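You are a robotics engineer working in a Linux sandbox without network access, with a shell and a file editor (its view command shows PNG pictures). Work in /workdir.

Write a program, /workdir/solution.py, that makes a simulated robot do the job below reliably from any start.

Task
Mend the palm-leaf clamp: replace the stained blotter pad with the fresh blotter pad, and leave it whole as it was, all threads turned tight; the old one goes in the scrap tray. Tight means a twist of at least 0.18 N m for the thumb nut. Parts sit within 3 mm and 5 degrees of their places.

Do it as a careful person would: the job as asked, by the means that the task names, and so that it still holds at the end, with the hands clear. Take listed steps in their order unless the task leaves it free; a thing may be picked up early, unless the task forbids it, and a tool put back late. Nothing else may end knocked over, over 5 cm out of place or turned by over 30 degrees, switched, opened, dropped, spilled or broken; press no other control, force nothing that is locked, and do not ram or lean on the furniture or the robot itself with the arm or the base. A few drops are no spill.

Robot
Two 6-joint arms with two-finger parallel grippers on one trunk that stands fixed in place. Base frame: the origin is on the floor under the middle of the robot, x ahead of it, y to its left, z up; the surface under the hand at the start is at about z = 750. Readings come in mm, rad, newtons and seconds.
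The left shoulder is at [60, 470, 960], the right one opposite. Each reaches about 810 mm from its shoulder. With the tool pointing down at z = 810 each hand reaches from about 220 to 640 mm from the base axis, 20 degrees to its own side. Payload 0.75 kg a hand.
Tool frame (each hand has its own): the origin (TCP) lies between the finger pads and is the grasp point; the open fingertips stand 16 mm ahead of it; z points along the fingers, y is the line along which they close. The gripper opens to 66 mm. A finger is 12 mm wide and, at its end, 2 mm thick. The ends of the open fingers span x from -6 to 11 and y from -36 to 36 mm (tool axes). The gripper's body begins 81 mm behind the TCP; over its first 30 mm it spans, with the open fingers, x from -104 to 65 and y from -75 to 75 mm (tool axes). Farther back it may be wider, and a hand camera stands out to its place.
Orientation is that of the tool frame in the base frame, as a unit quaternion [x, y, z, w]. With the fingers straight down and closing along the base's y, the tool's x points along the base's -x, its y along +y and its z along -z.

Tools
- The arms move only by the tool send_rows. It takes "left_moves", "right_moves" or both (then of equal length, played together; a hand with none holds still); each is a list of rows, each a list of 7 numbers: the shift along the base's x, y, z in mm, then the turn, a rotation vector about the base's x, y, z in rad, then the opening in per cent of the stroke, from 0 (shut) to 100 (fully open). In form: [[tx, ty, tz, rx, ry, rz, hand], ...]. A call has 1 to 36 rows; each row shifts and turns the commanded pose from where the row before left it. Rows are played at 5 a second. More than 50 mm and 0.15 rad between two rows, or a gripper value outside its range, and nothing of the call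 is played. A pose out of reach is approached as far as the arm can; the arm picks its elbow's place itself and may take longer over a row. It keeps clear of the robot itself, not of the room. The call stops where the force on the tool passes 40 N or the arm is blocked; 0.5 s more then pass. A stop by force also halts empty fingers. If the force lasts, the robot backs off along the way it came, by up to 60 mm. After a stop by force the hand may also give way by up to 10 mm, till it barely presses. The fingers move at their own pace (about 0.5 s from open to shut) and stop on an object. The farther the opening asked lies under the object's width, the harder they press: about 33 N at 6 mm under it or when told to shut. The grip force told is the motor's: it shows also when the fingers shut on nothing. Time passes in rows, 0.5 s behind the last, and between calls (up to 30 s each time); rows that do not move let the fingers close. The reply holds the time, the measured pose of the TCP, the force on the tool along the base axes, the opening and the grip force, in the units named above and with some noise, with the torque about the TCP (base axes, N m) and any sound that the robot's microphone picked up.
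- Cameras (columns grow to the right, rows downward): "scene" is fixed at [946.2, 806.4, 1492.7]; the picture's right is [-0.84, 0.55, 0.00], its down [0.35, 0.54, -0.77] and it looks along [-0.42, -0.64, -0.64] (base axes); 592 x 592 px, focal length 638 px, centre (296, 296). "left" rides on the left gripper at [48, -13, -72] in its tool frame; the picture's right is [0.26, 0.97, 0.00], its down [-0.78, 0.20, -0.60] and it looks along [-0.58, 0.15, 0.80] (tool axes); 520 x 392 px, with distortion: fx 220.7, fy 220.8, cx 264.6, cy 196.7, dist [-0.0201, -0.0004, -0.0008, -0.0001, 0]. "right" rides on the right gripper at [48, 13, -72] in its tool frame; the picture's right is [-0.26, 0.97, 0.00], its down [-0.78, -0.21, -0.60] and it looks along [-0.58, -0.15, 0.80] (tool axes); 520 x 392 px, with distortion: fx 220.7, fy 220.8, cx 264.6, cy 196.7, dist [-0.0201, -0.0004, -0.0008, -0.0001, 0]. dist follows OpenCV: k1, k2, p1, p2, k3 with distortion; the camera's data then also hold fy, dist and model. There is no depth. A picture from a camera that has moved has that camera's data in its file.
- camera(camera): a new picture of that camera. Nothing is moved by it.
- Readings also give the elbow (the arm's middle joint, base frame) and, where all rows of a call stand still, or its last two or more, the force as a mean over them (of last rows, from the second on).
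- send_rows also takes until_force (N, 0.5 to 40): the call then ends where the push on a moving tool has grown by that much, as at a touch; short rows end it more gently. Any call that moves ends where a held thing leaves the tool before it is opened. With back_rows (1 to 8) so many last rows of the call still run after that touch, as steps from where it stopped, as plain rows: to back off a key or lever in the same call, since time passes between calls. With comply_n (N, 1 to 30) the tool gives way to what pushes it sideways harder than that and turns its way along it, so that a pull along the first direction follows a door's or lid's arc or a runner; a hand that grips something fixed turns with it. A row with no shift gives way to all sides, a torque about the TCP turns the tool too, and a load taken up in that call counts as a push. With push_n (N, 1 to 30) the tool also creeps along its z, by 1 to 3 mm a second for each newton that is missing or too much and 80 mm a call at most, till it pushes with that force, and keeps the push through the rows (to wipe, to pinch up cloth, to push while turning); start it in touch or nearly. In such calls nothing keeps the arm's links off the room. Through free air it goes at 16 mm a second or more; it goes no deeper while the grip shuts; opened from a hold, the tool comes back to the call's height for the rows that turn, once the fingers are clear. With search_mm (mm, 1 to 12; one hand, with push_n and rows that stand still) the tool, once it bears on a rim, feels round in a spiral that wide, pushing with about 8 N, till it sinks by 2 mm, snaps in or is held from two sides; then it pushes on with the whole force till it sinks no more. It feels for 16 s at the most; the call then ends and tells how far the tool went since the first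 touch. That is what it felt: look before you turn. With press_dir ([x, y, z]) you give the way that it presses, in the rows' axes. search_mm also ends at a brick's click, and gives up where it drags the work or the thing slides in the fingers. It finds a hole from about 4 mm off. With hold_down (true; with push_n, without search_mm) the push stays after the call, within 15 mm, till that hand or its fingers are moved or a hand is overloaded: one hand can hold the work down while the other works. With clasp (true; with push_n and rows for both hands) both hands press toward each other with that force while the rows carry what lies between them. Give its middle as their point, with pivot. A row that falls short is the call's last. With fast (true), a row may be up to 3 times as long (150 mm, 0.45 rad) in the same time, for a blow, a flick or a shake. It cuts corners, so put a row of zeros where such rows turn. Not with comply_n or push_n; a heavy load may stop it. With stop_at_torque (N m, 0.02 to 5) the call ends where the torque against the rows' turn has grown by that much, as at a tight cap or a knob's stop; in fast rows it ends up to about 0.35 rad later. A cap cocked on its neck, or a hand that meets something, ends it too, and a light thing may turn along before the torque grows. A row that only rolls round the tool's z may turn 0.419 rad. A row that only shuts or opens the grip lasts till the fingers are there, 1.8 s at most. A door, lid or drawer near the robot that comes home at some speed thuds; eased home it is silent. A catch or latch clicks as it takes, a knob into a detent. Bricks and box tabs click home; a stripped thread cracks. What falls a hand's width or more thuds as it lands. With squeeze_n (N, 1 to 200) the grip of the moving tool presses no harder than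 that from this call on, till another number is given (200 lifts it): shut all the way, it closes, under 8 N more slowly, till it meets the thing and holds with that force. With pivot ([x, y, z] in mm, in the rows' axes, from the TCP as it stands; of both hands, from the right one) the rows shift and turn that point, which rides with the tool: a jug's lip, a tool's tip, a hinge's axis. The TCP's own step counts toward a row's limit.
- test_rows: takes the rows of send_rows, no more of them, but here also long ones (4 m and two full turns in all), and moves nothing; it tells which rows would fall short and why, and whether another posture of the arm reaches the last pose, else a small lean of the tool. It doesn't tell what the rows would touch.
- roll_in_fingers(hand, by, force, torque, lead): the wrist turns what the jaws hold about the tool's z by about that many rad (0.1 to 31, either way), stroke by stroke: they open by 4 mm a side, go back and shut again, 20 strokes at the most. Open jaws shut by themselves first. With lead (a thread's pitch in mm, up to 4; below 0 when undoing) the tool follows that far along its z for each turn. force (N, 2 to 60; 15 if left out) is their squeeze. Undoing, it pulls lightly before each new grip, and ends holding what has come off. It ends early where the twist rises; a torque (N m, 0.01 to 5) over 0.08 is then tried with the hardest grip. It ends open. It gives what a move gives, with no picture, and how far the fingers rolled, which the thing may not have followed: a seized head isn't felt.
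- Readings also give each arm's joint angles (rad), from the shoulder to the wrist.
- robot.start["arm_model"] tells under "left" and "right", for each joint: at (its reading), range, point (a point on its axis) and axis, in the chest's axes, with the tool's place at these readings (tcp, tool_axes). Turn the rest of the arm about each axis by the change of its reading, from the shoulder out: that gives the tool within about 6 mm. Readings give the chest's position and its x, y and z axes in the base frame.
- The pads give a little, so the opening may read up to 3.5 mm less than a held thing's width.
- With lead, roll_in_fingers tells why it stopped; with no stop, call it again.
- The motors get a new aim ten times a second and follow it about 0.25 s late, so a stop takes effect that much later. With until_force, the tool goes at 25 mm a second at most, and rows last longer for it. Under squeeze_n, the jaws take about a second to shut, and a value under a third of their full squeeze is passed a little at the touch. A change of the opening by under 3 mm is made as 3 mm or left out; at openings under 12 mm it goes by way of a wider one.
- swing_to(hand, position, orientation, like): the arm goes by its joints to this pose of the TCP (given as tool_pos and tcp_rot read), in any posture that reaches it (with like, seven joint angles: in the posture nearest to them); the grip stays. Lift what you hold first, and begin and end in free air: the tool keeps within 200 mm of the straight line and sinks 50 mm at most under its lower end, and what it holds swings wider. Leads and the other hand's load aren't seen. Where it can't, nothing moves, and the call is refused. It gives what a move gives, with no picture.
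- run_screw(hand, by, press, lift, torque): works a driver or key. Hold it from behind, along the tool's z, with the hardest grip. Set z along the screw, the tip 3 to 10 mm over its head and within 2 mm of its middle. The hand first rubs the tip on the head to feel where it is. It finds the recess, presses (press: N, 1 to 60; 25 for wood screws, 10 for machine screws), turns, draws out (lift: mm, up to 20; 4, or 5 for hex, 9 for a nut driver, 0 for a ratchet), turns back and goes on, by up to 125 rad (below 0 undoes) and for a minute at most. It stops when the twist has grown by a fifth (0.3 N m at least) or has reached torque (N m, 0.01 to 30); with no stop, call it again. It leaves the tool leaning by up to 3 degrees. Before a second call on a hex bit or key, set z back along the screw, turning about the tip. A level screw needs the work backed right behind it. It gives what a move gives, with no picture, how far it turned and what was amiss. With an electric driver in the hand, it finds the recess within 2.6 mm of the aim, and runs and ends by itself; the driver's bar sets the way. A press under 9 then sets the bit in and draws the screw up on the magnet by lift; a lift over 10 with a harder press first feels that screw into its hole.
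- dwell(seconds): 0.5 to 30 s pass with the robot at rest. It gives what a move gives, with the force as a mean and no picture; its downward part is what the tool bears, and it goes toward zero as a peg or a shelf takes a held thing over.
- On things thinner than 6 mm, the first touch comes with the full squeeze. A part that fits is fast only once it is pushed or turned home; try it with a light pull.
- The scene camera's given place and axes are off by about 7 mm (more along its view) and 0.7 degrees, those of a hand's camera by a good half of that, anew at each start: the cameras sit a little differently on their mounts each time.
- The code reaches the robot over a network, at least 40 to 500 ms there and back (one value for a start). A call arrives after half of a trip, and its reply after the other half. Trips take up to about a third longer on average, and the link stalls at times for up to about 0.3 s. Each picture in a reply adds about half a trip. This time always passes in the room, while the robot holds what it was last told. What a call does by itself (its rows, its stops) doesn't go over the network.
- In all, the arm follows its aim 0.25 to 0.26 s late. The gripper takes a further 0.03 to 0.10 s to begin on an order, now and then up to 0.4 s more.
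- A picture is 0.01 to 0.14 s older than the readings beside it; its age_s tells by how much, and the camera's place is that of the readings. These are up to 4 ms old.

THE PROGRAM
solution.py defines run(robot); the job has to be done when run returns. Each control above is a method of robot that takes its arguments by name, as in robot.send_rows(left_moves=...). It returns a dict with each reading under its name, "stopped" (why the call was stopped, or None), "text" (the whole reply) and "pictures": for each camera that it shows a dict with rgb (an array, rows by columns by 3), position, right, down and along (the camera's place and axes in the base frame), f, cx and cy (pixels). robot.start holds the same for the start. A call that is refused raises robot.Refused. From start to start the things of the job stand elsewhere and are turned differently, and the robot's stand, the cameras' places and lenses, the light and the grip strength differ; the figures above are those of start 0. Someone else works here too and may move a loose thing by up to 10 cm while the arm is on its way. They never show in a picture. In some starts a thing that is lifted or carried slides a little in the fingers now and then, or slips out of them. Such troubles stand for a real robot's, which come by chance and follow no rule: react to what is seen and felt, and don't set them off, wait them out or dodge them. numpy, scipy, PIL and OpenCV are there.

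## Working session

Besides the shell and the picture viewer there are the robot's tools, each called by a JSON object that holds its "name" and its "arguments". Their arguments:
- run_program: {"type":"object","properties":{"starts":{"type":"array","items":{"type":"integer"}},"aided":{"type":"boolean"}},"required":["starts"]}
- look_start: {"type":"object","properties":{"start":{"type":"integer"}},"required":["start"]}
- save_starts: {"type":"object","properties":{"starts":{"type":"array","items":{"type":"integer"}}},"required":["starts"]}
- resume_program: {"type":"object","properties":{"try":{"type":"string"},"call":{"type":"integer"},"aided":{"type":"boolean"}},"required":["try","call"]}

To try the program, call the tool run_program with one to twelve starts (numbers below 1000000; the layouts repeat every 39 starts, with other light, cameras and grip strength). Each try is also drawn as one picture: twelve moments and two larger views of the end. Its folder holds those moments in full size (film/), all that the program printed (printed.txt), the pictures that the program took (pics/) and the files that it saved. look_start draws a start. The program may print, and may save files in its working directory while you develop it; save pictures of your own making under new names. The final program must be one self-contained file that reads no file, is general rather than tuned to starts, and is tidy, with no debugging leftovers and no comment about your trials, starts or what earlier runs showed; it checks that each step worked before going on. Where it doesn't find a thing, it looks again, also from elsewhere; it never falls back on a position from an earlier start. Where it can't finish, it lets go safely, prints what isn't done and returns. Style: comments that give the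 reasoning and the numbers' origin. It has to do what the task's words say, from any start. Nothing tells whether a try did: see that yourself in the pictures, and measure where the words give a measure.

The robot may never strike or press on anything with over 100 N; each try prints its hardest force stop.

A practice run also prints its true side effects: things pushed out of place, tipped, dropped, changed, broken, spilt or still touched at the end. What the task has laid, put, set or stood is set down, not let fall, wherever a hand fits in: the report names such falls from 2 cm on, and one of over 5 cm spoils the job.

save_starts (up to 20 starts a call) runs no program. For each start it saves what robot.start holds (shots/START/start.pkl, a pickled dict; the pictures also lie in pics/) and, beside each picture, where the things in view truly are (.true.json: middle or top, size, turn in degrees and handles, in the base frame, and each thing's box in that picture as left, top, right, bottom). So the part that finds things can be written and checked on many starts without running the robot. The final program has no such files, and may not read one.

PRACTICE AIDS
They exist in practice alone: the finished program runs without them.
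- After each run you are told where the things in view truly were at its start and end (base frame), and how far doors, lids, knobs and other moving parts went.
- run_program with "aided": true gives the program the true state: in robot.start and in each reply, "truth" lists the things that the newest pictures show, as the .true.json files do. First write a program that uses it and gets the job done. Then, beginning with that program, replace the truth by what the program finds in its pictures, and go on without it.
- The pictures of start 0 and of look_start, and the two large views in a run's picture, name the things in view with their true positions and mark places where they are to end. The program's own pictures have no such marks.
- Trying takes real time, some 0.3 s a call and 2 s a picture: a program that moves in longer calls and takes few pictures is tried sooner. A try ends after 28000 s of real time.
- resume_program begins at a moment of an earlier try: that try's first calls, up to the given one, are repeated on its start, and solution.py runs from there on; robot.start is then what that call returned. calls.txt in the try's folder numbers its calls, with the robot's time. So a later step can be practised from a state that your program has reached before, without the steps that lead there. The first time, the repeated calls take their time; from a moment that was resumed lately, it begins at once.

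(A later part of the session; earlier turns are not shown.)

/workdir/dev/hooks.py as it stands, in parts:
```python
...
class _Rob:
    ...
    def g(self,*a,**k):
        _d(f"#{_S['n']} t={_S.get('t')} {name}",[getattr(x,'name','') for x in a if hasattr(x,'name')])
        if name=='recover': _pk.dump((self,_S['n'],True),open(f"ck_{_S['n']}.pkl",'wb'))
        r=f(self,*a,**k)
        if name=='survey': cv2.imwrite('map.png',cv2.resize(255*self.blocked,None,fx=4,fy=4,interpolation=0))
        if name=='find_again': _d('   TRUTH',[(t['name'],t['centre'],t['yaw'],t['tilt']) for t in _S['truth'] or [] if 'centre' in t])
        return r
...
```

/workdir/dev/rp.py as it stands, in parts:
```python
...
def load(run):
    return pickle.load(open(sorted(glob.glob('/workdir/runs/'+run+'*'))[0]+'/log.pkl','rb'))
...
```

```bash
cd /workdir && cat dev/hooks.py dev/build.sh dev/res.sh; cat dev/mock.py
```

```text
# ======== DEV HOOKS
import pickle as _pk, copy as _cp, time as _tm, os as _os, traceback as _tb
np.set_printoptions(precision=2,suppress=True,linewidth=250)
_LOG=[]; _LAG=[]; _S=dict(truth=None,n=0,match=[],job=None,pic=None,f=None,extra=0)
_bp=print
def _d(*a):
    if _S['f'] is None: _S['f']=open('dbg.txt','w')
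    _bp(*a,file=_S['f'],flush=True)
def print(*a):
    _d('!!!',f"#{_S['n']}",*a); _bp(f"#{_S['n']}",*[str(x)[:150] for x in a])
_NAMES={'clamp':'clamp bed','stained pad':'stained blotter pad','fresh pad':'fresh blotter pad','top pad':'blotter pad','pale bundle':'pale leaf bundle','board':'clamp board','scrap tray':'scrap tray','left nut':'thumb nut','right nut':'thumb nut'}
class _Rob:
    def __init__(s,r): s.r=r; s.start=r.start; s.Refused=r.Refused
    def __getattr__(s,n):
        def f(**k):
            d=getattr(s.r,n)(**k); _S['n']+=1
            if n=='camera':
                _S['truth']=d.get('truth'); p=dict(d['pictures'][k['camera']]); p['rgb']=cv2.imencode('.png',p['rgb'])[1]; _S['pic']=p
            else: _S['t']=d.get('t')
            if d.get('stopped'): _d('   STOP',_S['n'],d['stopped'][:200])
            for l in d.get('text','').split('\n'):
                if 'sound' in l or 'heard' in l: _d('   SOUND',_S['n'],l[:200])
            return d
        return f
def _true(thing,near=None):
    c=[t for t in _S['truth'] or [] if t['name']==_NAMES.get(thing.name) and 'centre' in t]
    if not c: return None
    if near is not None: c.sort(key=lambda t:np.linalg.norm(np.array(t['centre'])-near))
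    return c[0]
def _tt(thing,near):
    t=_true(thing,near); return '' if t is None else f"true {t['centre']} {t['yaw']} {t['tilt']}"
_match=match
def match(view,thing,place,x,prior,expected=None):
    r=_match(view,thing,place,x,prior,expected); _S['match'].append((round(float(r[2]),2),int(r[0]@prior@r[0]))); return r
_locate=Arm.locate
def locate(self,thing,radius=15.,turn=.12,still=False,view=None,around=None):
    view=view or self.view(); _S['match']=[]; st=_pk.dumps((self,thing)); t0=_tm.process_time()
    ok=_locate(self,thing,radius,turn,still,view,around)
    _LOG.append(dict(kind='locate',n=_S['n'],pic=_S['pic'],state=st,args=(radius,turn,still),around=around,ok=ok,truth=_S['truth'],gap=view.gap,joints=view.joints,pose=thing.pose))
    P=thing.pose
    _d(f"  #{_S['n']} see {self.name[0]} {thing.name}",'still' if still else '','askew' if thing.askew else '',_S['match'],'OK' if ok else 'FAIL',
      *([] if P is None else [P[:3,3].round(1),round(np.degrees(yaw_of(P)),1)]),_tt(thing,None if P is None else P[:3,3]),'err',np.degrees(self.error).round(2),f'{_tm.process_time()-t0:.1f}s')
    return ok
Arm.locate=locate
_check=Arm.check_hold
def check_hold(self):
    _S['match']=[]; st=_pk.dumps((self,self.held)); H=self.hold; ok=None
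    try:
        ok=_check(self); return ok
    finally:
        _LOG.append(dict(kind='hold',n=_S['n'],pic=_S['pic'],state=st,truth=_S['truth'],gap=self.gap(),joints=self.read_joints(),hold=self.hold))
        x=untwist(inverse(H)@self.hold); P=self.held_pose(); c=apply(P,(0,0,self.held.height/2))
        _d(f"  #{_S['n']} hold {self.held.name}",_S['match'],'OK' if ok else 'FAIL','gap',self.gap(),'moved',x[:3].round(1),np.degrees(x[3:]).round(1),'at',c.round(1),'tilt',np.degrees(P[:2,2]).round(1),_tt(self.held,c))
Arm.check_hold=check_hold
_fo=Arm.follow
def follow(self,path,noise=None,settle=False):
    j0=self.read_joints(); num=self.lag.numbers.copy(); d0=self.drag.copy()
    try: _fo(self,path,noise,settle)
    finally:
        _LAG.append(dict(n=_S['n'],arm=self.name,start=j0,path=np.array(path)-self.error,end=self.read_joints(),cmd=self.read_joints(self.command),noise=noise,settle=settle,drag=self.drag.copy(),drag0=d0,F=self.reply[self.name+'_ft_force'],
            num=num,lever=self.lever(path[-1]),held=self.held and self.held.name,adrift=self.adrift))
        T=self.forward(path[-1]); R=self.tool()
        _d(f"     #{_S['n']} {'down' if settle else 'move'}{'' if noise else '*'}",self.name[0],T[:3,3].round(0),'miss',(R[:3,3]-T[:3,3]).round(1),np.degrees(rotvec(R[:3,:3]@T[:3,:3].T)).round(1),'F',self.reply[self.name+'_ft_force'],'r',int(self.stretch(T)))
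Arm.follow=follow
_sw=Arm.sweep
def sweep(self,poses):
    _sw(self,poses); T=self.tool()
    _d(f"     #{_S['n']} sweep",(T[:3,3]-poses[-1][:3,3]).round(1),np.degrees(rotvec(T[:3,:3]@poses[-1][:3,:3].T)).round(1),'F',self.reply[self.name+'_ft_force'],'Mz',self.reply[self.name+'_moment'][2],'gap',self.gap())
Arm.sweep=sweep
_gr=Arm.grip
def grip(self,thing):
    b=self.tool()[:3,3]
    try: _gr(self,thing)
    finally: _d(f"     #{_S['n']} grip",thing.name,'gap',self.gap(),'force',self.reply[self.name+'_grip_force'],'moved',(self.tool()[:3,3]-b).round(1))
Arm.grip=grip
def _gs(self):
    d=dict(self.__dict__); d.pop('robot',None); d['reply']={k:v for k,v in d['reply'].items() if k not in('pictures','truth','text','arm_model')}; return d
Arm.__getstate__=_gs
Job.__getstate__=lambda s:{k:v for k,v in s.__dict__.items() if k not in('robot','mishaps')}
def _wrap(name):
    f=getattr(Job,name)
    def g(self,*a,**k):
        _d(f"#{_S['n']} t={_S.get('t')} {name}",[getattr(x,'name','') for x in a if hasattr(x,'name')])
        if name=='recover': _pk.dump((self,_S['n'],True),open(f"ck_{_S['n']}.pkl",'wb'))
        r=f(self,*a,**k)
        if name=='survey': cv2.imwrite('map.png',cv2.resize(255*self.blocked,None,fx=4,fy=4,interpolation=0))
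        if name=='find_again': _d('   TRUTH',[(t['name'],t['centre'],t['yaw'],t['tilt']) for t in _S['truth'] or [] if 'centre' in t])
        return r
    g.__name__=name; setattr(Job,name,g)
for _n in 'pull_clear look_for survey search calibrate take_plate set_down sight_posts put_on_posts unscrew start_thread tighten take_nut recover find_again empty_hands give_up'.split():
    if hasattr(Job,_n): _wrap(_n)
_att=Job.attempt
def attempt(self,step,*things):
    _d(f"=== #{_S['n']} t={_S.get('t')} STEP",self.steps[0][0]); _pk.dump((self,_S['n'],False),open(f"ck_{_S['n']}.pkl",'wb')); _att(self,step,*things)
Job.attempt=attempt
_co=Job.comes_off
def comes_off(self,arm):
    b=arm.tool()[:3,3]; r=_co(self,arm); _d('     pull',r,(arm.tool()[:3,3]-b).round(1),'grip',arm.reply[arm.name+'_grip_force']); return r
Job.comes_off=comes_off
_op=on_posts
def on_posts(view,camera,clamp):
    P=_op(view,camera,clamp); _d('     posts',(untwist(inverse(clamp.pose)@P)[[0,1,5]]*[1,1,57.3]).round(2),P[:2,3].round(1),round(np.degrees(yaw_of(P)),2)); return P
_CK=None
def _run(robot,orig=run):
    if _CK is None: return orig(robot)
    import base64,zlib
    job,_S['n'],rec=_pk.loads(zlib.decompress(base64.b64decode(_CK)))
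    job.robot=robot; job.mishaps=(Mishap,robot.Refused,np.linalg.LinAlgError)
    for a in job.arms: a.robot=robot
    _patch(job)
    if rec:
        step,*things=job.steps[0][1:]; first=[1]
        def again(*things):
            if first: first.pop(); raise Mishap('resumed')
            return step(*things)
        name=job.steps[0][0]; _att(job,again,*things) if _S.get('safe',0) else None
        if not _S.get('safe',0):
            try: _att(job,again,*things)
            except Failure as f: print('FAILURE',f); return job.give_up()
        job.steps.pop(0)
    job.work()
def _patch(job): pass
def run(robot):
    import sys,types
    m=types.ModuleType('sol'); m.__dict__.update(globals()); sys.modules['sol']=m
    for c in (Arm,Thing,Plate,Nut,Clamp,Job,View,Lag): c.__module__='sol'
    try: _run(_Rob(robot))
    except Exception:
        _d(_tb.format_exc()); _bp(_tb.format_exc()[-500:])
    finally: _pk.dump(_LOG,open('log.pkl','wb')); _pk.dump(_LAG,open('lag.pkl','wb')); _d('END',_S.get('t'),_tm.process_time()); _bp('END',_S.get('t'))
#!/bin/bash
cd /workdir
cat dev/p1_geo.py dev/p2_vis.py dev/p3_arm.py dev/p4_job.py > dev/sol.py
if [ "$1" = final ]; then cp dev/sol.py solution.py; else cat dev/sol.py dev/hooks.py $1 > solution.py; fi
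python -c "import ast;ast.parse(open('solution.py').read())"
#!/bin/bash
# res.sh RUN N [extra.py]: solution.py that goes on from checkpoint ck_N.pkl of that run
cd /workdir
python - <<P > /tmp/ck.py
import glob,zlib,base64
f=sorted(glob.glob('/workdir/runs/$1*/ck_$2.pkl'))[0]
print('_CK='+repr(base64.b64encode(zlib.compress(open(f,'rb').read())).decode()))
P
[ -n "$3" ] && cat $3 >> /tmp/ck.py
dev/build.sh /tmp/ck.py
"""Crude kinematic mock (no vision) that shakes out plain errors in the job logic.  mock.py START [slip-call ...]"""
import sys,pickle,json,glob,types; sys.path.insert(0,'/workdir/dev')
import sol
from sol import *
np.set_printoptions(precision=1,suppress=True,linewidth=200)
class Refused(Exception): pass
class Rob:
    Refused=Refused
    def __init__(s,n,slips=(),verbose=False):
        s.start=pickle.load(open(f'/workdir/shots/{n}/start.pkl','rb')); s.r=dict(s.start); s.n=0; s.t=0; s.slips=list(slips); s.carry=0; s.v=verbose
        tr={t['name']:t for t in json.load(open(glob.glob(f'/workdir/shots/{n}/pics/*scene*.true.json')[0]))['things']}
        for f in glob.glob(f'/workdir/shots/{n}/pics/*.true.json'):
            tr.update({t['name']:t for t in json.load(open(f))['things']})
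        P=lambda k:flat(*tr[k]['centre'][:2],TABLE,np.radians(tr[k]['yaw'])%np.pi)
        C=P('clamp bed'); s.W={'clamp':C,'fresh pad':P('fresh blotter pad'),'scrap tray':P('scrap tray')}
        for k,z in(('stained pad',38),('pale bundle',48),('top pad',61),('board',71)): s.W[k]=raised(C,z)
        s.W['left nut']=C@pose(p=(65,0,87)); s.W['right nut']=C@pose(p=(-65,0,87))
        s.H={'stained pad':10,'fresh pad':10,'top pad':10,'pale bundle':13,'board':16,'left nut':16,'right nut':16}
        s.turns={'left nut':0.,'right nut':0.}; s.A={k:Arm(s,k) for k in('left','right')}; s.cmd={k:a.home for k,a in s.A.items()}; s.q={k:a.zero for k,a in s.A.items()}; s.held={'left':None,'right':None}
    def fall(s,k):
        P=s.W[k]; z=TABLE
        for o,Q in s.W.items():
            d=np.abs(apply(inverse(Q),P[:3,3]))
            if o==k or Q[2,3]>P[2,3]+2: continue
            if o=='scrap tray' and d[0]<145 and d[1]<50: z=max(z,TABLE+4)
            elif o=='clamp' and d[0]<145 and d[1]<35: z=max(z,TABLE+38)
            elif o in s.H and 'nut' not in o and d[0]<125 and d[1]<35: z=max(z,Q[2,3]+s.H[o])
        if 'nut' in k and k in s.turns: return
        s.W[k]=flat(*P[:2,3],z,yaw_of(P))
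    def goto(s,h,T,op):
        a=s.A[h]; q=a.solve(T,s.q[h],605); lag=np.array([0,.018,.006,0,0,0]); old=a.forward(s.q[h]); q=q+lag; R=a.forward(q); Mz=0; F=0; stop=None
        if s.held[h]:
            k,H=s.held[h]
            if op>(20 if 'nut' in k else 48): s.held[h]=None; s.fall(k); s.v and k not in s.turns and print('  put',k,s.W[k][:3,3])
            elif k in s.turns:
                d=rotvec(R[:3,:3]@old[:3,:3].T)[2]; s.turns[k]+=d/2/np.pi; Mz=.05*(d<0)+max(0,-s.turns[k])*6.28*.155
                s.W[k][2,3]=837+np.clip(s.turns[k],0,5.5)
                if s.turns[k]>5.9 and abs(d)<.03 and (R@H)[2,3]>s.W[k][2,3]+3: del s.turns[k]; s.W[k]=R@H
                elif (R@H)[2,3]>s.W[k][2,3]+3: F=-14; R=R.copy(); R[2,3]=old[2,3]; q=a.solve(R,q,605)
                else: s.held[h]=(k,inverse(R)@s.W[k])
            else:
                s.W[k]=R@H
                if 'nut' in k and s.W[k][2,3]<841.5 and R[2,3]<old[2,3] and any(np.linalg.norm(apply(s.W['clamp'],(x,0,90))-s.W[k][:3,3])<4 for x in(65,-65)): s.turns[k]=5.
                s.carry+=1
                if s.slips and s.carry==s.slips[0]: s.slips.pop(0); s.held[h]=None; s.fall(k); stop='the held thing left the tool'; print('  SLIP',k,s.W[k][:3,3])
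        elif op<48:
            for k,hh in s.H.items():
                p=apply(inverse(s.W[k]),apply(R,(0,0,14)))
                if 0<p[2]<hh and abs(p[1])<6 and abs(p[0])<(8 if 'nut' in k else 120) and op<(20 if 'nut' in k else 48): s.held[h]=(k,inverse(R)@s.W[k])
        s.q[h]=q; s.cmd[h]=T; g=op if not s.held[h] else 26 if 'nut' in s.held[h][0] else 53 if s.held[h][0]=='board' else 49
        s.r=dict(s.r); s.r.update({h+'_tool_pos':R[:3,3],h+'_tcp_rot':Rotation.from_matrix(R[:3,:3]).as_quat(),h+'_joint angles':np.insert(q,2,0),h+'_finger_gap':g,h+'_ft_force':[0,0,F],h+'_moment':[0,0,Mz],'stopped':stop})
        if stop: s.cmd[h]=R
        s.op=op; return stop
    def send_rows(s,**k):
        (h,rows),=[(n[:-6],v) for n,v in k.items() if n.endswith('_moves')]; s.n+=1; s.t+=.9+.2*len(rows)
        assert 0<len(rows)<=36
        for r in rows:
            T=s.cmd[h]; turn=np.linalg.norm(r[3:6]); assert np.linalg.norm(r[:3])<=50 and (turn<=.15 or turn<=.419 and np.linalg.norm(np.cross(r[3:6],T[:3,2]))<.02 and np.linalg.norm(r[:3])<2),r
            if s.goto(h,pose(rot(r[3:6])@T[:3,:3],T[:3,3]+r[:3]),r[6]*.66): break
        return s.r
    def swing_to(s,hand,position,orientation,like):
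        s.n+=1; s.t+=3; s.goto(hand,pose(Rotation.from_quat(orientation).as_matrix(),position),s.r[hand+'_finger_gap']-8*bool(s.held[hand])); return s.r
class V:
    def __init__(s,j): s.joints=j
    def from_above(s,c,cam,xs,ys,z):
        x,y=np.meshgrid(xs,ys); return np.where(x<165,-1.,1.)
def view(self,p=None): self.robot.n+=1; self.robot.t+=.5; return V(self.read_joints())
def locate(self,thing,radius=15.,turn=.12,still=False,view=None,around=None):
    view=view or self.view(); P=self.robot.W[thing.name]; around=thing.pose[:2,3] if around is None else around
    if np.abs(P[:2,3]-around).max()>radius or (not thing.askew and abs(P[2,3]-thing.rest)>5): return False
    thing.pose=P.copy(); return True
def check_hold(self):
    if not self.grips(self.held): raise Mishap('left the fingers')
    self.hold=inverse(self.tool())@self.robot.W[self.held.name]; return True
Arm.view,Arm.locate,Arm.check_hold=view,locate,check_hold
sol.on_posts=lambda v,c,cl:cl.pose; sol.find_mount=lambda v,n:n
if __name__=='__main__':
    r=Rob(int(sys.argv[1]),map(int,sys.argv[2:]),True); run(r); print(r.n,round(r.t),r.carry,r.turns,{k:P[:3,3] for k,P in r.W.items()})
```

```bash
cd /workdir && dev/build.sh
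```

```text
(no output)
```

{"name": "run_program", "arguments": {"starts": [0,1,4,9,11,12,14,22,29,30], "aided": true}}

```text
start 0: the program ran to its end; ended at 0 s after 0 calls; force stops 0; side effects: none; picture: runs/026_start0/film.png
truly, at the start (base frame, mm): blotter pad middle [410.0, 65.0, 770.0], turned -90.0 degrees; dark leaf bundle middle [410.0, 65.0, 781.0], turned -90.0 degrees; fresh blotter pad middle [494.0, -174.0, 755.0], turned -91.0 degrees; pale leaf bundle middle [410.0, 65.0, 804.0], turned -90.0 degrees; blotter pad middle [410.0, 65.0, 816.0], turned -90.0 degrees; clamp board middle [410.0, 65.0, 829.0], turned -90.0 degrees; thumb nut middle [410.0, 130.0, 845.0], turned -90.0 degrees; thumb nut middle [410.0, 0.0, 845.0], turned -90.0 degrees; stained blotter pad middle [410.0, 65.0, 793.0], turned -90.0 degrees; scrap top [380.0, -275.0, 754.0], turned -90.0 degrees; clamp bed middle [410.0, 65.0, 797.0], turned -90.0 degrees; leaflet middle [428.0, 453.0, 883.0], turned -91.0 degrees; scrap tray middle [380.0, -275.0, 761.0], turned -90.0 degrees; fanned book middle [680.0, -12.0, 853.0], turned -71.0 degrees; toppled book middle [718.0, 175.0, 765.0], turned -174.0 degrees
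truly, at the end (base frame, mm): blotter pad middle [410.0, 65.0, 770.0], turned -90.0 degrees; dark leaf bundle middle [410.0, 65.0, 781.0], turned -90.0 degrees; fresh blotter pad middle [494.0, -174.0, 755.0], turned -91.0 degrees; pale leaf bundle middle [410.0, 65.0, 804.0], turned -90.0 degrees; blotter pad middle [410.0, 65.0, 816.0], turned -90.0 degrees; clamp board middle [410.0, 65.0, 829.0], turned -90.0 degrees; thumb nut middle [410.0, 130.0, 845.0], turned -90.0 degrees; thumb nut middle [410.0, 0.0, 845.0], turned -90.0 degrees; stained blotter pad middle [410.0, 65.0, 793.0], turned -90.0 degrees; scrap top [380.0, -275.0, 754.0], turned -90.0 degrees; clamp bed middle [410.0, 65.0, 797.0], turned -90.0 degrees; leaflet middle [428.0, 453.0, 883.0], turned -91.0 degrees; scrap tray middle [380.0, -275.0, 761.0], turned -90.0 degrees; fanned book middle [680.0, -12.0, 853.0], turned -71.0 degrees; toppled book middle [718.0, 175.0, 765.0], turned -174.0 degrees
rk
    self.attempt(*self.steps[0][1:])
    ~~~~~~~~~~~~^^^^^^^^^^^^^^^^^^^^
  File "solution.py", line 1762, in attempt
    _d(f"=== #{_S['n']} t={_S.get('t')} STEP",self.steps[0][0]); _pk.dump((self,_S['n'],False),open(f"ck_{_S['n']}.pkl",'wb')); _att(self,step,*things)
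                                                                 ~~~~~~~~^^^^^^^^^^^^^^^^^^^^^^^^^^^^^^^^^^^^^^^^^^^^^^^^^^^^^
_pickle.PicklingError: Can't pickle <class '<run_path>.Tray'>: import of module '<run_path>' failed

END None

start 1: the program ran to its end; ended at 0 s after 0 calls; force stops 0; side effects: none; picture: runs/026_start1/film.png
truly, at the start (base frame, mm): blotter pad middle [460.0, 115.0, 770.0], turned -90.0 degrees; dark leaf bundle middle [460.0, 115.0, 781.0], turned -90.0 degrees; fresh blotter pad middle [580.0, -292.0, 755.0], turned 85.0 degrees; pale leaf bundle middle [460.0, 115.0, 804.0], turned -90.0 degrees; blotter pad middle [460.0, 115.0, 816.0], turned -90.0 degrees; clamp board middle [460.0, 115.0, 829.0], turned -90.0 degrees; thumb nut middle [460.0, 180.0, 845.0], turned -90.0 degrees; thumb nut middle [460.0, 50.0, 845.0], turned -90.0 degrees; stained blotter pad middle [460.0, 115.0, 793.0], turned -90.0 degrees; scrap top [430.0, -225.0, 754.0], turned -90.0 degrees; clamp bed middle [460.0, 115.0, 797.0], turned -90.0 degrees; scrap tray middle [430.0, -225.0, 761.0], turned -90.0 degrees; fanned book middle [730.0, 38.0, 853.0], turned -71.0 degrees; leaflet middle [468.0, 501.0, 883.0], turned -96.0 degrees
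truly, at the end (base frame, mm): blotter pad middle [460.0, 115.0, 770.0], turned -90.0 degrees; dark leaf bundle middle [460.0, 115.0, 781.0], turned -90.0 degrees; fresh blotter pad middle [580.0, -292.0, 755.0], turned 85.0 degrees; pale leaf bundle middle [460.0, 115.0, 804.0], turned -90.0 degrees; blotter pad middle [460.0, 115.0, 816.0], turned -90.0 degrees; clamp board middle [460.0, 115.0, 829.0], turned -90.0 degrees; thumb nut middle [460.0, 180.0, 845.0], turned -90.0 degrees; thumb nut middle [460.0, 50.0, 845.0], turned -90.0 degrees; stained blotter pad middle [460.0, 115.0, 793.0], turned -90.0 degrees; scrap top [430.0, -225.0, 754.0], turned -90.0 degrees; clamp bed middle [460.0, 115.0, 797.0], turned -90.0 degrees; scrap tray middle [430.0, -225.0, 761.0], turned -90.0 degrees; fanned book middle [730.0, 38.0, 853.0], turned -71.0 degrees; leaflet middle [468.0, 501.0, 883.0], turned -96.0 degrees
rk
    self.attempt(*self.steps[0][1:])
    ~~~~~~~~~~~~^^^^^^^^^^^^^^^^^^^^
  File "solution.py", line 1762, in attempt
    _d(f"=== #{_S['n']} t={_S.get('t')} STEP",self.steps[0][0]); _pk.dump((self,_S['n'],False),open(f"ck_{_S['n']}.pkl",'wb')); _att(self,step,*things)
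                                                                 ~~~~~~~~^^^^^^^^^^^^^^^^^^^^^^^^^^^^^^^^^^^^^^^^^^^^^^^^^^^^^
_pickle.PicklingError: Can't pickle <class '<run_path>.Tray'>: import of module '<run_path>' failed

END None

start 4: the program ran to its end; ended at 0 s after 0 calls; force stops 0; side effects: none; picture: runs/026_start4/film.png
truly, at the start (base frame, mm): blotter pad middle [410.0, 115.0, 770.0], turned -90.0 degrees; dark leaf bundle middle [410.0, 115.0, 781.0], turned -90.0 degrees; fresh blotter pad middle [512.0, -165.0, 755.0], turned -85.0 degrees; pale leaf bundle middle [410.0, 115.0, 804.0], turned -90.0 degrees; blotter pad middle [410.0, 115.0, 816.0], turned -90.0 degrees; clamp board middle [410.0, 115.0, 829.0], turned -90.0 degrees; thumb nut middle [410.0, 180.0, 845.0], turned -90.0 degrees; thumb nut middle [410.0, 50.0, 845.0], turned -90.0 degrees; stained blotter pad middle [410.0, 115.0, 793.0], turned -90.0 degrees; scrap top [380.0, -225.0, 754.0], turned -90.0 degrees; clamp bed middle [410.0, 115.0, 797.0], turned -90.0 degrees; scrap tray middle [380.0, -225.0, 761.0], turned -90.0 degrees; fanned book middle [680.0, 38.0, 853.0], turned -71.0 degrees; leaflet middle [411.0, 511.0, 883.0], turned -86.0 degrees; toppled book middle [718.0, 225.0, 765.0], turned -174.0 degrees
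truly, at the end (base frame, mm): blotter pad middle [410.0, 115.0, 770.0], turned -90.0 degrees; dark leaf bundle middle [410.0, 115.0, 781.0], turned -90.0 degrees; fresh blotter pad middle [512.0, -165.0, 755.0], turned -85.0 degrees; pale leaf bundle middle [410.0, 115.0, 804.0], turned -90.0 degrees; blotter pad middle [410.0, 115.0, 816.0], turned -90.0 degrees; clamp board middle [410.0, 115.0, 829.0], turned -90.0 degrees; thumb nut middle [410.0, 180.0, 845.0], turned -90.0 degrees; thumb nut middle [410.0, 50.0, 845.0], turned -90.0 degrees; stained blotter pad middle [410.0, 115.0, 793.0], turned -90.0 degrees; scrap top [380.0, -225.0, 754.0], turned -90.0 degrees; clamp bed middle [410.0, 115.0, 797.0], turned -90.0 degrees; scrap tray middle [380.0, -225.0, 761.0], turned -90.0 degrees; fanned book middle [680.0, 38.0, 853.0], turned -71.0 degrees; leaflet middle [411.0, 511.0, 883.0], turned -86.0 degrees; toppled book middle [718.0, 225.0, 765.0], turned -174.0 degrees
rk
    self.attempt(*self.steps[0][1:])
    ~~~~~~~~~~~~^^^^^^^^^^^^^^^^^^^^
  File "solution.py", line 1762, in attempt
    _d(f"=== #{_S['n']} t={_S.get('t')} STEP",self.steps[0][0]); _pk.dump((self,_S['n'],False),open(f"ck_{_S['n']}.pkl",'wb')); _att(self,step,*things)
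                                                                 ~~~~~~~~^^^^^^^^^^^^^^^^^^^^^^^^^^^^^^^^^^^^^^^^^^^^^^^^^^^^^
_pickle.PicklingError: Can't pickle <class '<run_path>.Tray'>: import of module '<run_path>' failed

END None

start 9: the program ran to its end; ended at 0 s after 0 calls; force stops 0; side effects: none; picture: runs/026_start9/film.png
truly, at the start (base frame, mm): blotter pad middle [510.0, 115.0, 770.0], turned -90.0 degrees; dark leaf bundle middle [510.0, 115.0, 781.0], turned -90.0 degrees; fresh blotter pad middle [604.0, -166.0, 755.0], turned -93.0 degrees; pale leaf bundle middle [510.0, 115.0, 804.0], turned -90.0 degrees; blotter pad middle [510.0, 115.0, 816.0], turned -90.0 degrees; clamp board middle [510.0, 115.0, 829.0], turned -90.0 degrees; thumb nut middle [510.0, 180.0, 845.0], turned -90.0 degrees; thumb nut middle [510.0, 50.0, 845.0], turned -90.0 degrees; stained blotter pad middle [510.0, 115.0, 793.0], turned -90.0 degrees; scrap top [480.0, -225.0, 754.0], turned -90.0 degrees; clamp bed middle [510.0, 115.0, 797.0], turned -90.0 degrees; scrap tray middle [480.0, -225.0, 761.0], turned -90.0 degrees; leaflet middle [541.0, 491.0, 883.0], turned -90.0 degrees
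truly, at the end (base frame, mm): blotter pad middle [510.0, 115.0, 770.0], turned -90.0 degrees; dark leaf bundle middle [510.0, 115.0, 781.0], turned -90.0 degrees; fresh blotter pad middle [604.0, -166.0, 755.0], turned -93.0 degrees; pale leaf bundle middle [510.0, 115.0, 804.0], turned -90.0 degrees; blotter pad middle [510.0, 115.0, 816.0], turned -90.0 degrees; clamp board middle [510.0, 115.0, 829.0], turned -90.0 degrees; thumb nut middle [510.0, 180.0, 845.0], turned -90.0 degrees; thumb nut middle [510.0, 50.0, 845.0], turned -90.0 degrees; stained blotter pad middle [510.0, 115.0, 793.0], turned -90.0 degrees; scrap top [480.0, -225.0, 754.0], turned -90.0 degrees; clamp bed middle [510.0, 115.0, 797.0], turned -90.0 degrees; scrap tray middle [480.0, -225.0, 761.0], turned -90.0 degrees; leaflet middle [541.0, 491.0, 883.0], turned -90.0 degrees
rk
    self.attempt(*self.steps[0][1:])
    ~~~~~~~~~~~~^^^^^^^^^^^^^^^^^^^^
  File "solution.py", line 1762, in attempt
    _d(f"=== #{_S['n']} t={_S.get('t')} STEP",self.steps[0][0]); _pk.dump((self,_S['n'],False),open(f"ck_{_S['n']}.pkl",'wb')); _att(self,step,*things)
                                                                 ~~~~~~~~^^^^^^^^^^^^^^^^^^^^^^^^^^^^^^^^^^^^^^^^^^^^^^^^^^^^^
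_pickle.PicklingError: Can't pickle <class '<run_path>.Tray'>: import of module '<run_path>' failed

END None

start 11: the program ran to its end; ended at 0 s after 0 calls; force stops 0; side effects: none; picture: runs/026_start11/film.png
truly, at the start (base frame, mm): blotter pad middle [510.0, 165.0, 770.0], turned -90.0 degrees; dark leaf bundle middle [510.0, 165.0, 781.0], turned -90.0 degrees; fresh blotter pad middle [614.0, -194.0, 755.0], turned -84.0 degrees; pale leaf bundle middle [510.0, 165.0, 804.0], turned -90.0 degrees; blotter pad middle [510.0, 165.0, 816.0], turned -90.0 degrees; clamp board middle [510.0, 165.0, 829.0], turned -90.0 degrees; thumb nut middle [510.0, 230.0, 845.0], turned -90.0 degrees; thumb nut middle [510.0, 100.0, 845.0], turned -90.0 degrees; stained blotter pad middle [510.0, 165.0, 793.0], turned -90.0 degrees; scrap top [480.0, -175.0, 754.0], turned -90.0 degrees; scrap tray middle [480.0, -175.0, 761.0], turned -90.0 degrees; leaflet middle [523.0, 545.0, 883.0], turned -92.0 degrees; clamp bed middle [510.0, 165.0, 797.0], turned -90.0 degrees
truly, at the end (base frame, mm): blotter pad middle [510.0, 165.0, 770.0], turned -90.0 degrees; dark leaf bundle middle [510.0, 165.0, 781.0], turned -90.0 degrees; fresh blotter pad middle [614.0, -194.0, 755.0], turned -84.0 degrees; pale leaf bundle middle [510.0, 165.0, 804.0], turned -90.0 degrees; blotter pad middle [510.0, 165.0, 816.0], turned -90.0 degrees; clamp board middle [510.0, 165.0, 829.0], turned -90.0 degrees; thumb nut middle [510.0, 230.0, 845.0], turned -90.0 degrees; thumb nut middle [510.0, 100.0, 845.0], turned -90.0 degrees; stained blotter pad middle [510.0, 165.0, 793.0], turned -90.0 degrees; scrap top [480.0, -175.0, 754.0], turned -90.0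 degrees; scrap tray middle [480.0, -175.0, 761.0], turned -90.0 degrees; leaflet middle [523.0, 545.0, 883.0], turned -92.0 degrees; clamp bed middle [510.0, 165.0, 797.0], turned -90.0 degrees
rk
    self.attempt(*self.steps[0][1:])
    ~~~~~~~~~~~~^^^^^^^^^^^^^^^^^^^^
  File "solution.py", line 1762, in attempt
    _d(f"=== #{_S['n']} t={_S.get('t')} STEP",self.steps[0][0]); _pk.dump((self,_S['n'],False),open(f"ck_{_S['n']}.pkl",'wb')); _att(self,step,*things)
                                                                 ~~~~~~~~^^^^^^^^^^^^^^^^^^^^^^^^^^^^^^^^^^^^^^^^^^^^^^^^^^^^^
_pickle.PicklingError: Can't pickle <class '<run_path>.Tray'>: import of module '<run_path>' failed

END None

start 12: the program ran to its end; ended at 0 s after 0 calls; force stops 0; side effects: none; picture: runs/026_start12/film.png
truly, at the start (base frame, mm): blotter pad middle [410.0, 15.0, 770.0], turned -90.0 degrees; dark leaf bundle middle [410.0, 15.0, 781.0], turned -90.0 degrees; fresh blotter pad middle [525.0, -303.0, 755.0], turned -93.0 degrees; pale leaf bundle middle [410.0, 15.0, 804.0], turned -90.0 degrees; blotter pad middle [410.0, 15.0, 816.0], turned -90.0 degrees; clamp board middle [410.0, 15.0, 829.0], turned -90.0 degrees; thumb nut middle [410.0, 80.0, 845.0], turned -90.0 degrees; thumb nut middle [410.0, -50.0, 845.0], turned -90.0 degrees; stained blotter pad middle [410.0, 15.0, 793.0], turned -90.0 degrees; scrap top [380.0, -325.0, 754.0], turned -90.0 degrees; clamp bed middle [410.0, 15.0, 797.0], turned -90.0 degrees; scrap tray middle [380.0, -325.0, 761.0], turned -90.0 degrees; fanned book middle [680.0, -62.0, 853.0], turned -71.0 degrees; leaflet middle [428.0, 412.0, 883.0], turned -94.0 degrees
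truly, at the end (base frame, mm): blotter pad middle [410.0, 15.0, 770.0], turned -90.0 degrees; dark leaf bundle middle [410.0, 15.0, 781.0], turned -90.0 degrees; fresh blotter pad middle [525.0, -303.0, 755.0], turned -93.0 degrees; pale leaf bundle middle [410.0, 15.0, 804.0], turned -90.0 degrees; blotter pad middle [410.0, 15.0, 816.0], turned -90.0 degrees; clamp board middle [410.0, 15.0, 829.0], turned -90.0 degrees; thumb nut middle [410.0, 80.0, 845.0], turned -90.0 degrees; thumb nut middle [410.0, -50.0, 845.0], turned -90.0 degrees; stained blotter pad middle [410.0, 15.0, 793.0], turned -90.0 degrees; scrap top [380.0, -325.0, 754.0], turned -90.0 degrees; clamp bed middle [410.0, 15.0, 797.0], turned -90.0 degrees; scrap tray middle [380.0, -325.0, 761.0], turned -90.0 degrees; fanned book middle [680.0, -62.0, 853.0], turned -71.0 degrees; leaflet middle [428.0, 412.0, 883.0], turned -94.0 degrees
rk
    self.attempt(*self.steps[0][1:])
    ~~~~~~~~~~~~^^^^^^^^^^^^^^^^^^^^
  File "solution.py", line 1762, in attempt
    _d(f"=== #{_S['n']} t={_S.get('t')} STEP",self.steps[0][0]); _pk.dump((self,_S['n'],False),open(f"ck_{_S['n']}.pkl",'wb')); _att(self,step,*things)
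                                                                 ~~~~~~~~^^^^^^^^^^^^^^^^^^^^^^^^^^^^^^^^^^^^^^^^^^^^^^^^^^^^^
_pickle.PicklingError: Can't pickle <class '<run_path>.Tray'>: import of module '<run_path>' failed

END None

start 14: the program ran to its end; ended at 0 s after 0 calls; force stops 0; side effects: none; picture: runs/026_start14/film.png
truly, at the start (base frame, mm): blotter pad middle [460.0, 65.0, 770.0], turned -90.0 degrees; dark leaf bundle middle [460.0, 65.0, 781.0], turned -90.0 degrees; fresh blotter pad middle [547.0, -206.0, 755.0], turned -93.0 degrees; pale leaf bundle middle [460.0, 65.0, 804.0], turned -90.0 degrees; blotter pad middle [460.0, 65.0, 816.0], turned -90.0 degrees; clamp board middle [460.0, 65.0, 829.0], turned -90.0 degrees; thumb nut middle [460.0, 130.0, 845.0], turned -90.0 degrees; thumb nut middle [460.0, 0.0, 845.0], turned -90.0 degrees; stained blotter pad middle [460.0, 65.0, 793.0], turned -90.0 degrees; scrap top [430.0, -275.0, 754.0], turned -90.0 degrees; scrap tray middle [430.0, -275.0, 761.0], turned -90.0 degrees; clamp bed middle [460.0, 65.0, 797.0], turned -90.0 degrees
truly, at the end (base frame, mm): blotter pad middle [460.0, 65.0, 770.0], turned -90.0 degrees; dark leaf bundle middle [460.0, 65.0, 781.0], turned -90.0 degrees; fresh blotter pad middle [547.0, -206.0, 755.0], turned -93.0 degrees; pale leaf bundle middle [460.0, 65.0, 804.0], turned -90.0 degrees; blotter pad middle [460.0, 65.0, 816.0], turned -90.0 degrees; clamp board middle [460.0, 65.0, 829.0], turned -90.0 degrees; thumb nut middle [460.0, 130.0, 845.0], turned -90.0 degrees; thumb nut middle [460.0, 0.0, 845.0], turned -90.0 degrees; stained blotter pad middle [460.0, 65.0, 793.0], turned -90.0 degrees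; scrap top [430.0, -275.0, 754.0], turned -90.0 degrees; scrap tray middle [430.0, -275.0, 761.0], turned -90.0 degrees; clamp bed middle [460.0, 65.0, 797.0], turned -90.0 degrees
rk
    self.attempt(*self.steps[0][1:])
    ~~~~~~~~~~~~^^^^^^^^^^^^^^^^^^^^
  File "solution.py", line 1762, in attempt
    _d(f"=== #{_S['n']} t={_S.get('t')} STEP",self.steps[0][0]); _pk.dump((self,_S['n'],False),open(f"ck_{_S['n']}.pkl",'wb')); _att(self,step,*things)
                                                                 ~~~~~~~~^^^^^^^^^^^^^^^^^^^^^^^^^^^^^^^^^^^^^^^^^^^^^^^^^^^^^
_pickle.PicklingError: Can't pickle <class '<run_path>.Tray'>: import of module '<run_path>' failed

END None

start 22: the program ran to its end; ended at 0 s after 0 calls; force stops 0; side effects: none; picture: runs/026_start22/film.png
truly, at the start (base frame, mm): blotter pad middle [410.0, -35.0, 770.0], turned -90.0 degrees; dark leaf bundle middle [410.0, -35.0, 781.0], turned -90.0 degrees; fresh blotter pad middle [544.0, -368.0, 755.0], turned -90.0 degrees; pale leaf bundle middle [410.0, -35.0, 804.0], turned -90.0 degrees; blotter pad middle [410.0, -35.0, 816.0], turned -90.0 degrees; clamp board middle [410.0, -35.0, 829.0], turned -90.0 degrees; thumb nut middle [410.0, 30.0, 845.0], turned -90.0 degrees; thumb nut middle [410.0, -100.0, 845.0], turned -90.0 degrees; stained blotter pad middle [410.0, -35.0, 793.0], turned -90.0 degrees; scrap top [380.0, -375.0, 754.0], turned -90.0 degrees; scrap tray middle [380.0, -375.0, 761.0], turned -90.0 degrees; clamp bed middle [410.0, -35.0, 797.0], turned -90.0 degrees; fanned book middle [710.0, -452.0, 865.0], turned -53.0 degrees; leaflet middle [425.0, 357.0, 883.0], turned -85.0 degrees; fanned book middle [680.0, -112.0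, 853.0], turned -71.0 degrees; fanned book middle [768.0, -514.0, 863.0], turned 145.0 degrees
truly, at the end (base frame, mm): blotter pad middle [410.0, -35.0, 770.0], turned -90.0 degrees; dark leaf bundle middle [410.0, -35.0, 781.0], turned -90.0 degrees; fresh blotter pad middle [544.0, -368.0, 755.0], turned -90.0 degrees; pale leaf bundle middle [410.0, -35.0, 804.0], turned -90.0 degrees; blotter pad middle [410.0, -35.0, 816.0], turned -90.0 degrees; clamp board middle [410.0, -35.0, 829.0], turned -90.0 degrees; thumb nut middle [410.0, 30.0, 845.0], turned -90.0 degrees; thumb nut middle [410.0, -100.0, 845.0], turned -90.0 degrees; stained blotter pad middle [410.0, -35.0, 793.0], turned -90.0 degrees; scrap top [380.0, -375.0, 754.0], turned -90.0 degrees; scrap tray middle [380.0, -375.0, 761.0], turned -90.0 degrees; clamp bed middle [410.0, -35.0, 797.0], turned -90.0 degrees; fanned book middle [710.0, -452.0, 865.0], turned -53.0 degrees; leaflet middle [425.0, 357.0, 883.0], turned -85.0 degrees; fanned book middle [680.0, -112.0, 853.0], turned -71.0 degrees; fanned book middle [768.0, -514.0, 863.0], turned 145.0 degrees
rk
    self.attempt(*self.steps[0][1:])
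    ~~~~~~~~~~~~^^^^^^^^^^^^^^^^^^^^
  File "solution.py", line 1762, in attempt
    _d(f"=== #{_S['n']} t={_S.get('t')} STEP",self.steps[0][0]); _pk.dump((self,_S['n'],False),open(f"ck_{_S['n']}.pkl",'wb')); _att(self,step,*things)
                                                                 ~~~~~~~~^^^^^^^^^^^^^^^^^^^^^^^^^^^^^^^^^^^^^^^^^^^^^^^^^^^^^
_pickle.PicklingError: Can't pickle <class '<run_path>.Tray'>: import of module '<run_path>' failed

END None

start 29: the program ran to its end; ended at 0 s after 0 calls; force stops 0; side effects: none; picture: runs/026_start29/film.png
truly, at the start (base frame, mm): blotter pad middle [460.0, 165.0, 770.0], turned -90.0 degrees; dark leaf bundle middle [460.0, 165.0, 781.0], turned -90.0 degrees; fresh blotter pad middle [560.0, -289.0, 755.0], turned 99.0 degrees; pale leaf bundle middle [460.0, 165.0, 804.0], turned -90.0 degrees; blotter pad middle [460.0, 165.0, 816.0], turned -90.0 degrees; clamp board middle [460.0, 165.0, 829.0], turned -90.0 degrees; thumb nut middle [460.0, 230.0, 845.0], turned -90.0 degrees; thumb nut middle [460.0, 100.0, 845.0], turned -90.0 degrees; stained blotter pad middle [460.0, 165.0, 793.0], turned -90.0 degrees; scrap top [430.0, -175.0, 754.0], turned -90.0 degrees; scrap tray middle [430.0, -175.0, 761.0], turned -90.0 degrees; clamp bed middle [460.0, 165.0, 797.0], turned -90.0 degrees; fanned book middle [730.0, 88.0, 853.0], turned -71.0 degrees; leaflet middle [462.0, 562.0, 883.0], turned -83.0 degrees
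truly, at the end (base frame, mm): blotter pad middle [460.0, 165.0, 770.0], turned -90.0 degrees; dark leaf bundle middle [460.0, 165.0, 781.0], turned -90.0 degrees; fresh blotter pad middle [560.0, -289.0, 755.0], turned 99.0 degrees; pale leaf bundle middle [460.0, 165.0, 804.0], turned -90.0 degrees; blotter pad middle [460.0, 165.0, 816.0], turned -90.0 degrees; clamp board middle [460.0, 165.0, 829.0], turned -90.0 degrees; thumb nut middle [460.0, 230.0, 845.0], turned -90.0 degrees; thumb nut middle [460.0, 100.0, 845.0], turned -90.0 degrees; stained blotter pad middle [460.0, 165.0, 793.0], turned -90.0 degrees; scrap top [430.0, -175.0, 754.0], turned -90.0 degrees; scrap tray middle [430.0, -175.0, 761.0], turned -90.0 degrees; clamp bed middle [460.0, 165.0, 797.0], turned -90.0 degrees; fanned book middle [730.0, 88.0, 853.0], turned -71.0 degrees; leaflet middle [462.0, 562.0, 883.0], turned -83.0 degrees
rk
    self.attempt(*self.steps[0][1:])
    ~~~~~~~~~~~~^^^^^^^^^^^^^^^^^^^^
  File "solution.py", line 1762, in attempt
    _d(f"=== #{_S['n']} t={_S.get('t')} STEP",self.steps[0][0]); _pk.dump((self,_S['n'],False),open(f"ck_{_S['n']}.pkl",'wb')); _att(self,step,*things)
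                                                                 ~~~~~~~~^^^^^^^^^^^^^^^^^^^^^^^^^^^^^^^^^^^^^^^^^^^^^^^^^^^^^
_pickle.PicklingError: Can't pickle <class '<run_path>.Tray'>: import of module '<run_path>' failed

END None

start 30: the program ran to its end; ended at 0 s after 0 calls; force stops 0; side effects: none; picture: runs/026_start30/film.png
truly, at the start (base frame, mm): blotter pad middle [410.0, 165.0, 770.0], turned -90.0 degrees; dark leaf bundle middle [410.0, 165.0, 781.0], turned -90.0 degrees; fresh blotter pad middle [514.0, -31.0, 755.0], turned -82.0 degrees; pale leaf bundle middle [410.0, 165.0, 804.0], turned -90.0 degrees; blotter pad middle [410.0, 165.0, 816.0], turned -90.0 degrees; clamp board middle [410.0, 165.0, 829.0], turned -90.0 degrees; thumb nut middle [410.0, 230.0, 845.0], turned -90.0 degrees; thumb nut middle [410.0, 100.0, 845.0], turned -90.0 degrees; stained blotter pad middle [410.0, 165.0, 793.0], turned -90.0 degrees; scrap top [380.0, -175.0, 754.0], turned -90.0 degrees; leaflet middle [426.0, 552.0, 883.0], turned -83.0 degrees; scrap tray middle [380.0, -175.0, 761.0], turned -90.0 degrees; clamp bed middle [410.0, 165.0, 797.0], turned -90.0 degrees; fanned book middle [682.0, 586.0, 846.0], turned -69.0 degrees; fanned book middle [680.0, 88.0, 853.0], turned -71.0 degrees; toppled book middle [718.0, 275.0, 765.0], turned -174.0 degrees
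truly, at the end (base frame, mm): blotter pad middle [410.0, 165.0, 770.0], turned -90.0 degrees; dark leaf bundle middle [410.0, 165.0, 781.0], turned -90.0 degrees; fresh blotter pad middle [514.0, -31.0, 755.0], turned -82.0 degrees; pale leaf bundle middle [410.0, 165.0, 804.0], turned -90.0 degrees; blotter pad middle [410.0, 165.0, 816.0], turned -90.0 degrees; clamp board middle [410.0, 165.0, 829.0], turned -90.0 degrees; thumb nut middle [410.0, 230.0, 845.0], turned -90.0 degrees; thumb nut middle [410.0, 100.0, 845.0], turned -90.0 degrees; stained blotter pad middle [410.0, 165.0, 793.0], turned -90.0 degrees; scrap top [380.0, -175.0, 754.0], turned -90.0 degrees; leaflet middle [426.0, 552.0, 883.0], turned -83.0 degrees; scrap tray middle [380.0, -175.0, 761.0], turned -90.0 degrees; clamp bed middle [410.0, 165.0, 797.0], turned -90.0 degrees; fanned book middle [682.0, 586.0, 846.0], turned -69.0 degrees; fanned book middle [680.0, 88.0, 853.0], turned -71.0 degrees; toppled book middle [718.0, 275.0, 765.0], turned -174.0 degrees
rk
    self.attempt(*self.steps[0][1:])
    ~~~~~~~~~~~~^^^^^^^^^^^^^^^^^^^^
  File "solution.py", line 1762, in attempt
    _d(f"=== #{_S['n']} t={_S.get('t')} STEP",self.steps[0][0]); _pk.dump((self,_S['n'],False),open(f"ck_{_S['n']}.pkl",'wb')); _att(self,step,*things)
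                                                                 ~~~~~~~~^^^^^^^^^^^^^^^^^^^^^^^^^^^^^^^^^^^^^^^^^^^^^^^^^^^^^
_pickle.PicklingError: Can't pickle <class '<run_path>.Tray'>: import of module '<run_path>' failed

END None
```

```bash
cd /workdir && sed -i 's/for c in (Arm,Thing,Plate,Nut,Clamp,Job,View,Lag)/for c in (Arm,Thing,Tray,Plate,Nut,Clamp,Job,View,Lag)/' dev/hooks.py && dev/build.sh && cat > dev/smoke.py <<'E'
"""Runs the hooked solution.py under runpy on a robot that refuses everything: shakes out hook errors."""
import runpy,pickle,os
os.makedirs('/tmp/smoke',exist_ok=True); g=runpy.run_path('/workdir/solution.py'); os.chdir('/tmp/smoke')
class R:
    class Refused(Exception): pass
    start=pickle.load(open('/workdir/shots/0/start.pkl','rb'))
    def __getattr__(s,n):
        def f(**k): raise R.Refused('no')
        return f
g['run'](R())
E
python dev/smoke.py | cut -c1-200; rm -rf runs/026_*
```

```text
#0 Trying again: no.
#0 Trying again: no.
#0 Trying again: no.
#0 Trying again: no.
#0 Trying again: no.
#0 Trying again: no.
#0 Giving up: 6 tries weren't enough.  Not done: find the clamp, the tray and the fresh pad; take the left nut off; take the right nut off; take the boar
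#0 On the way out: no.
#0 On the way out: no.
END None
```

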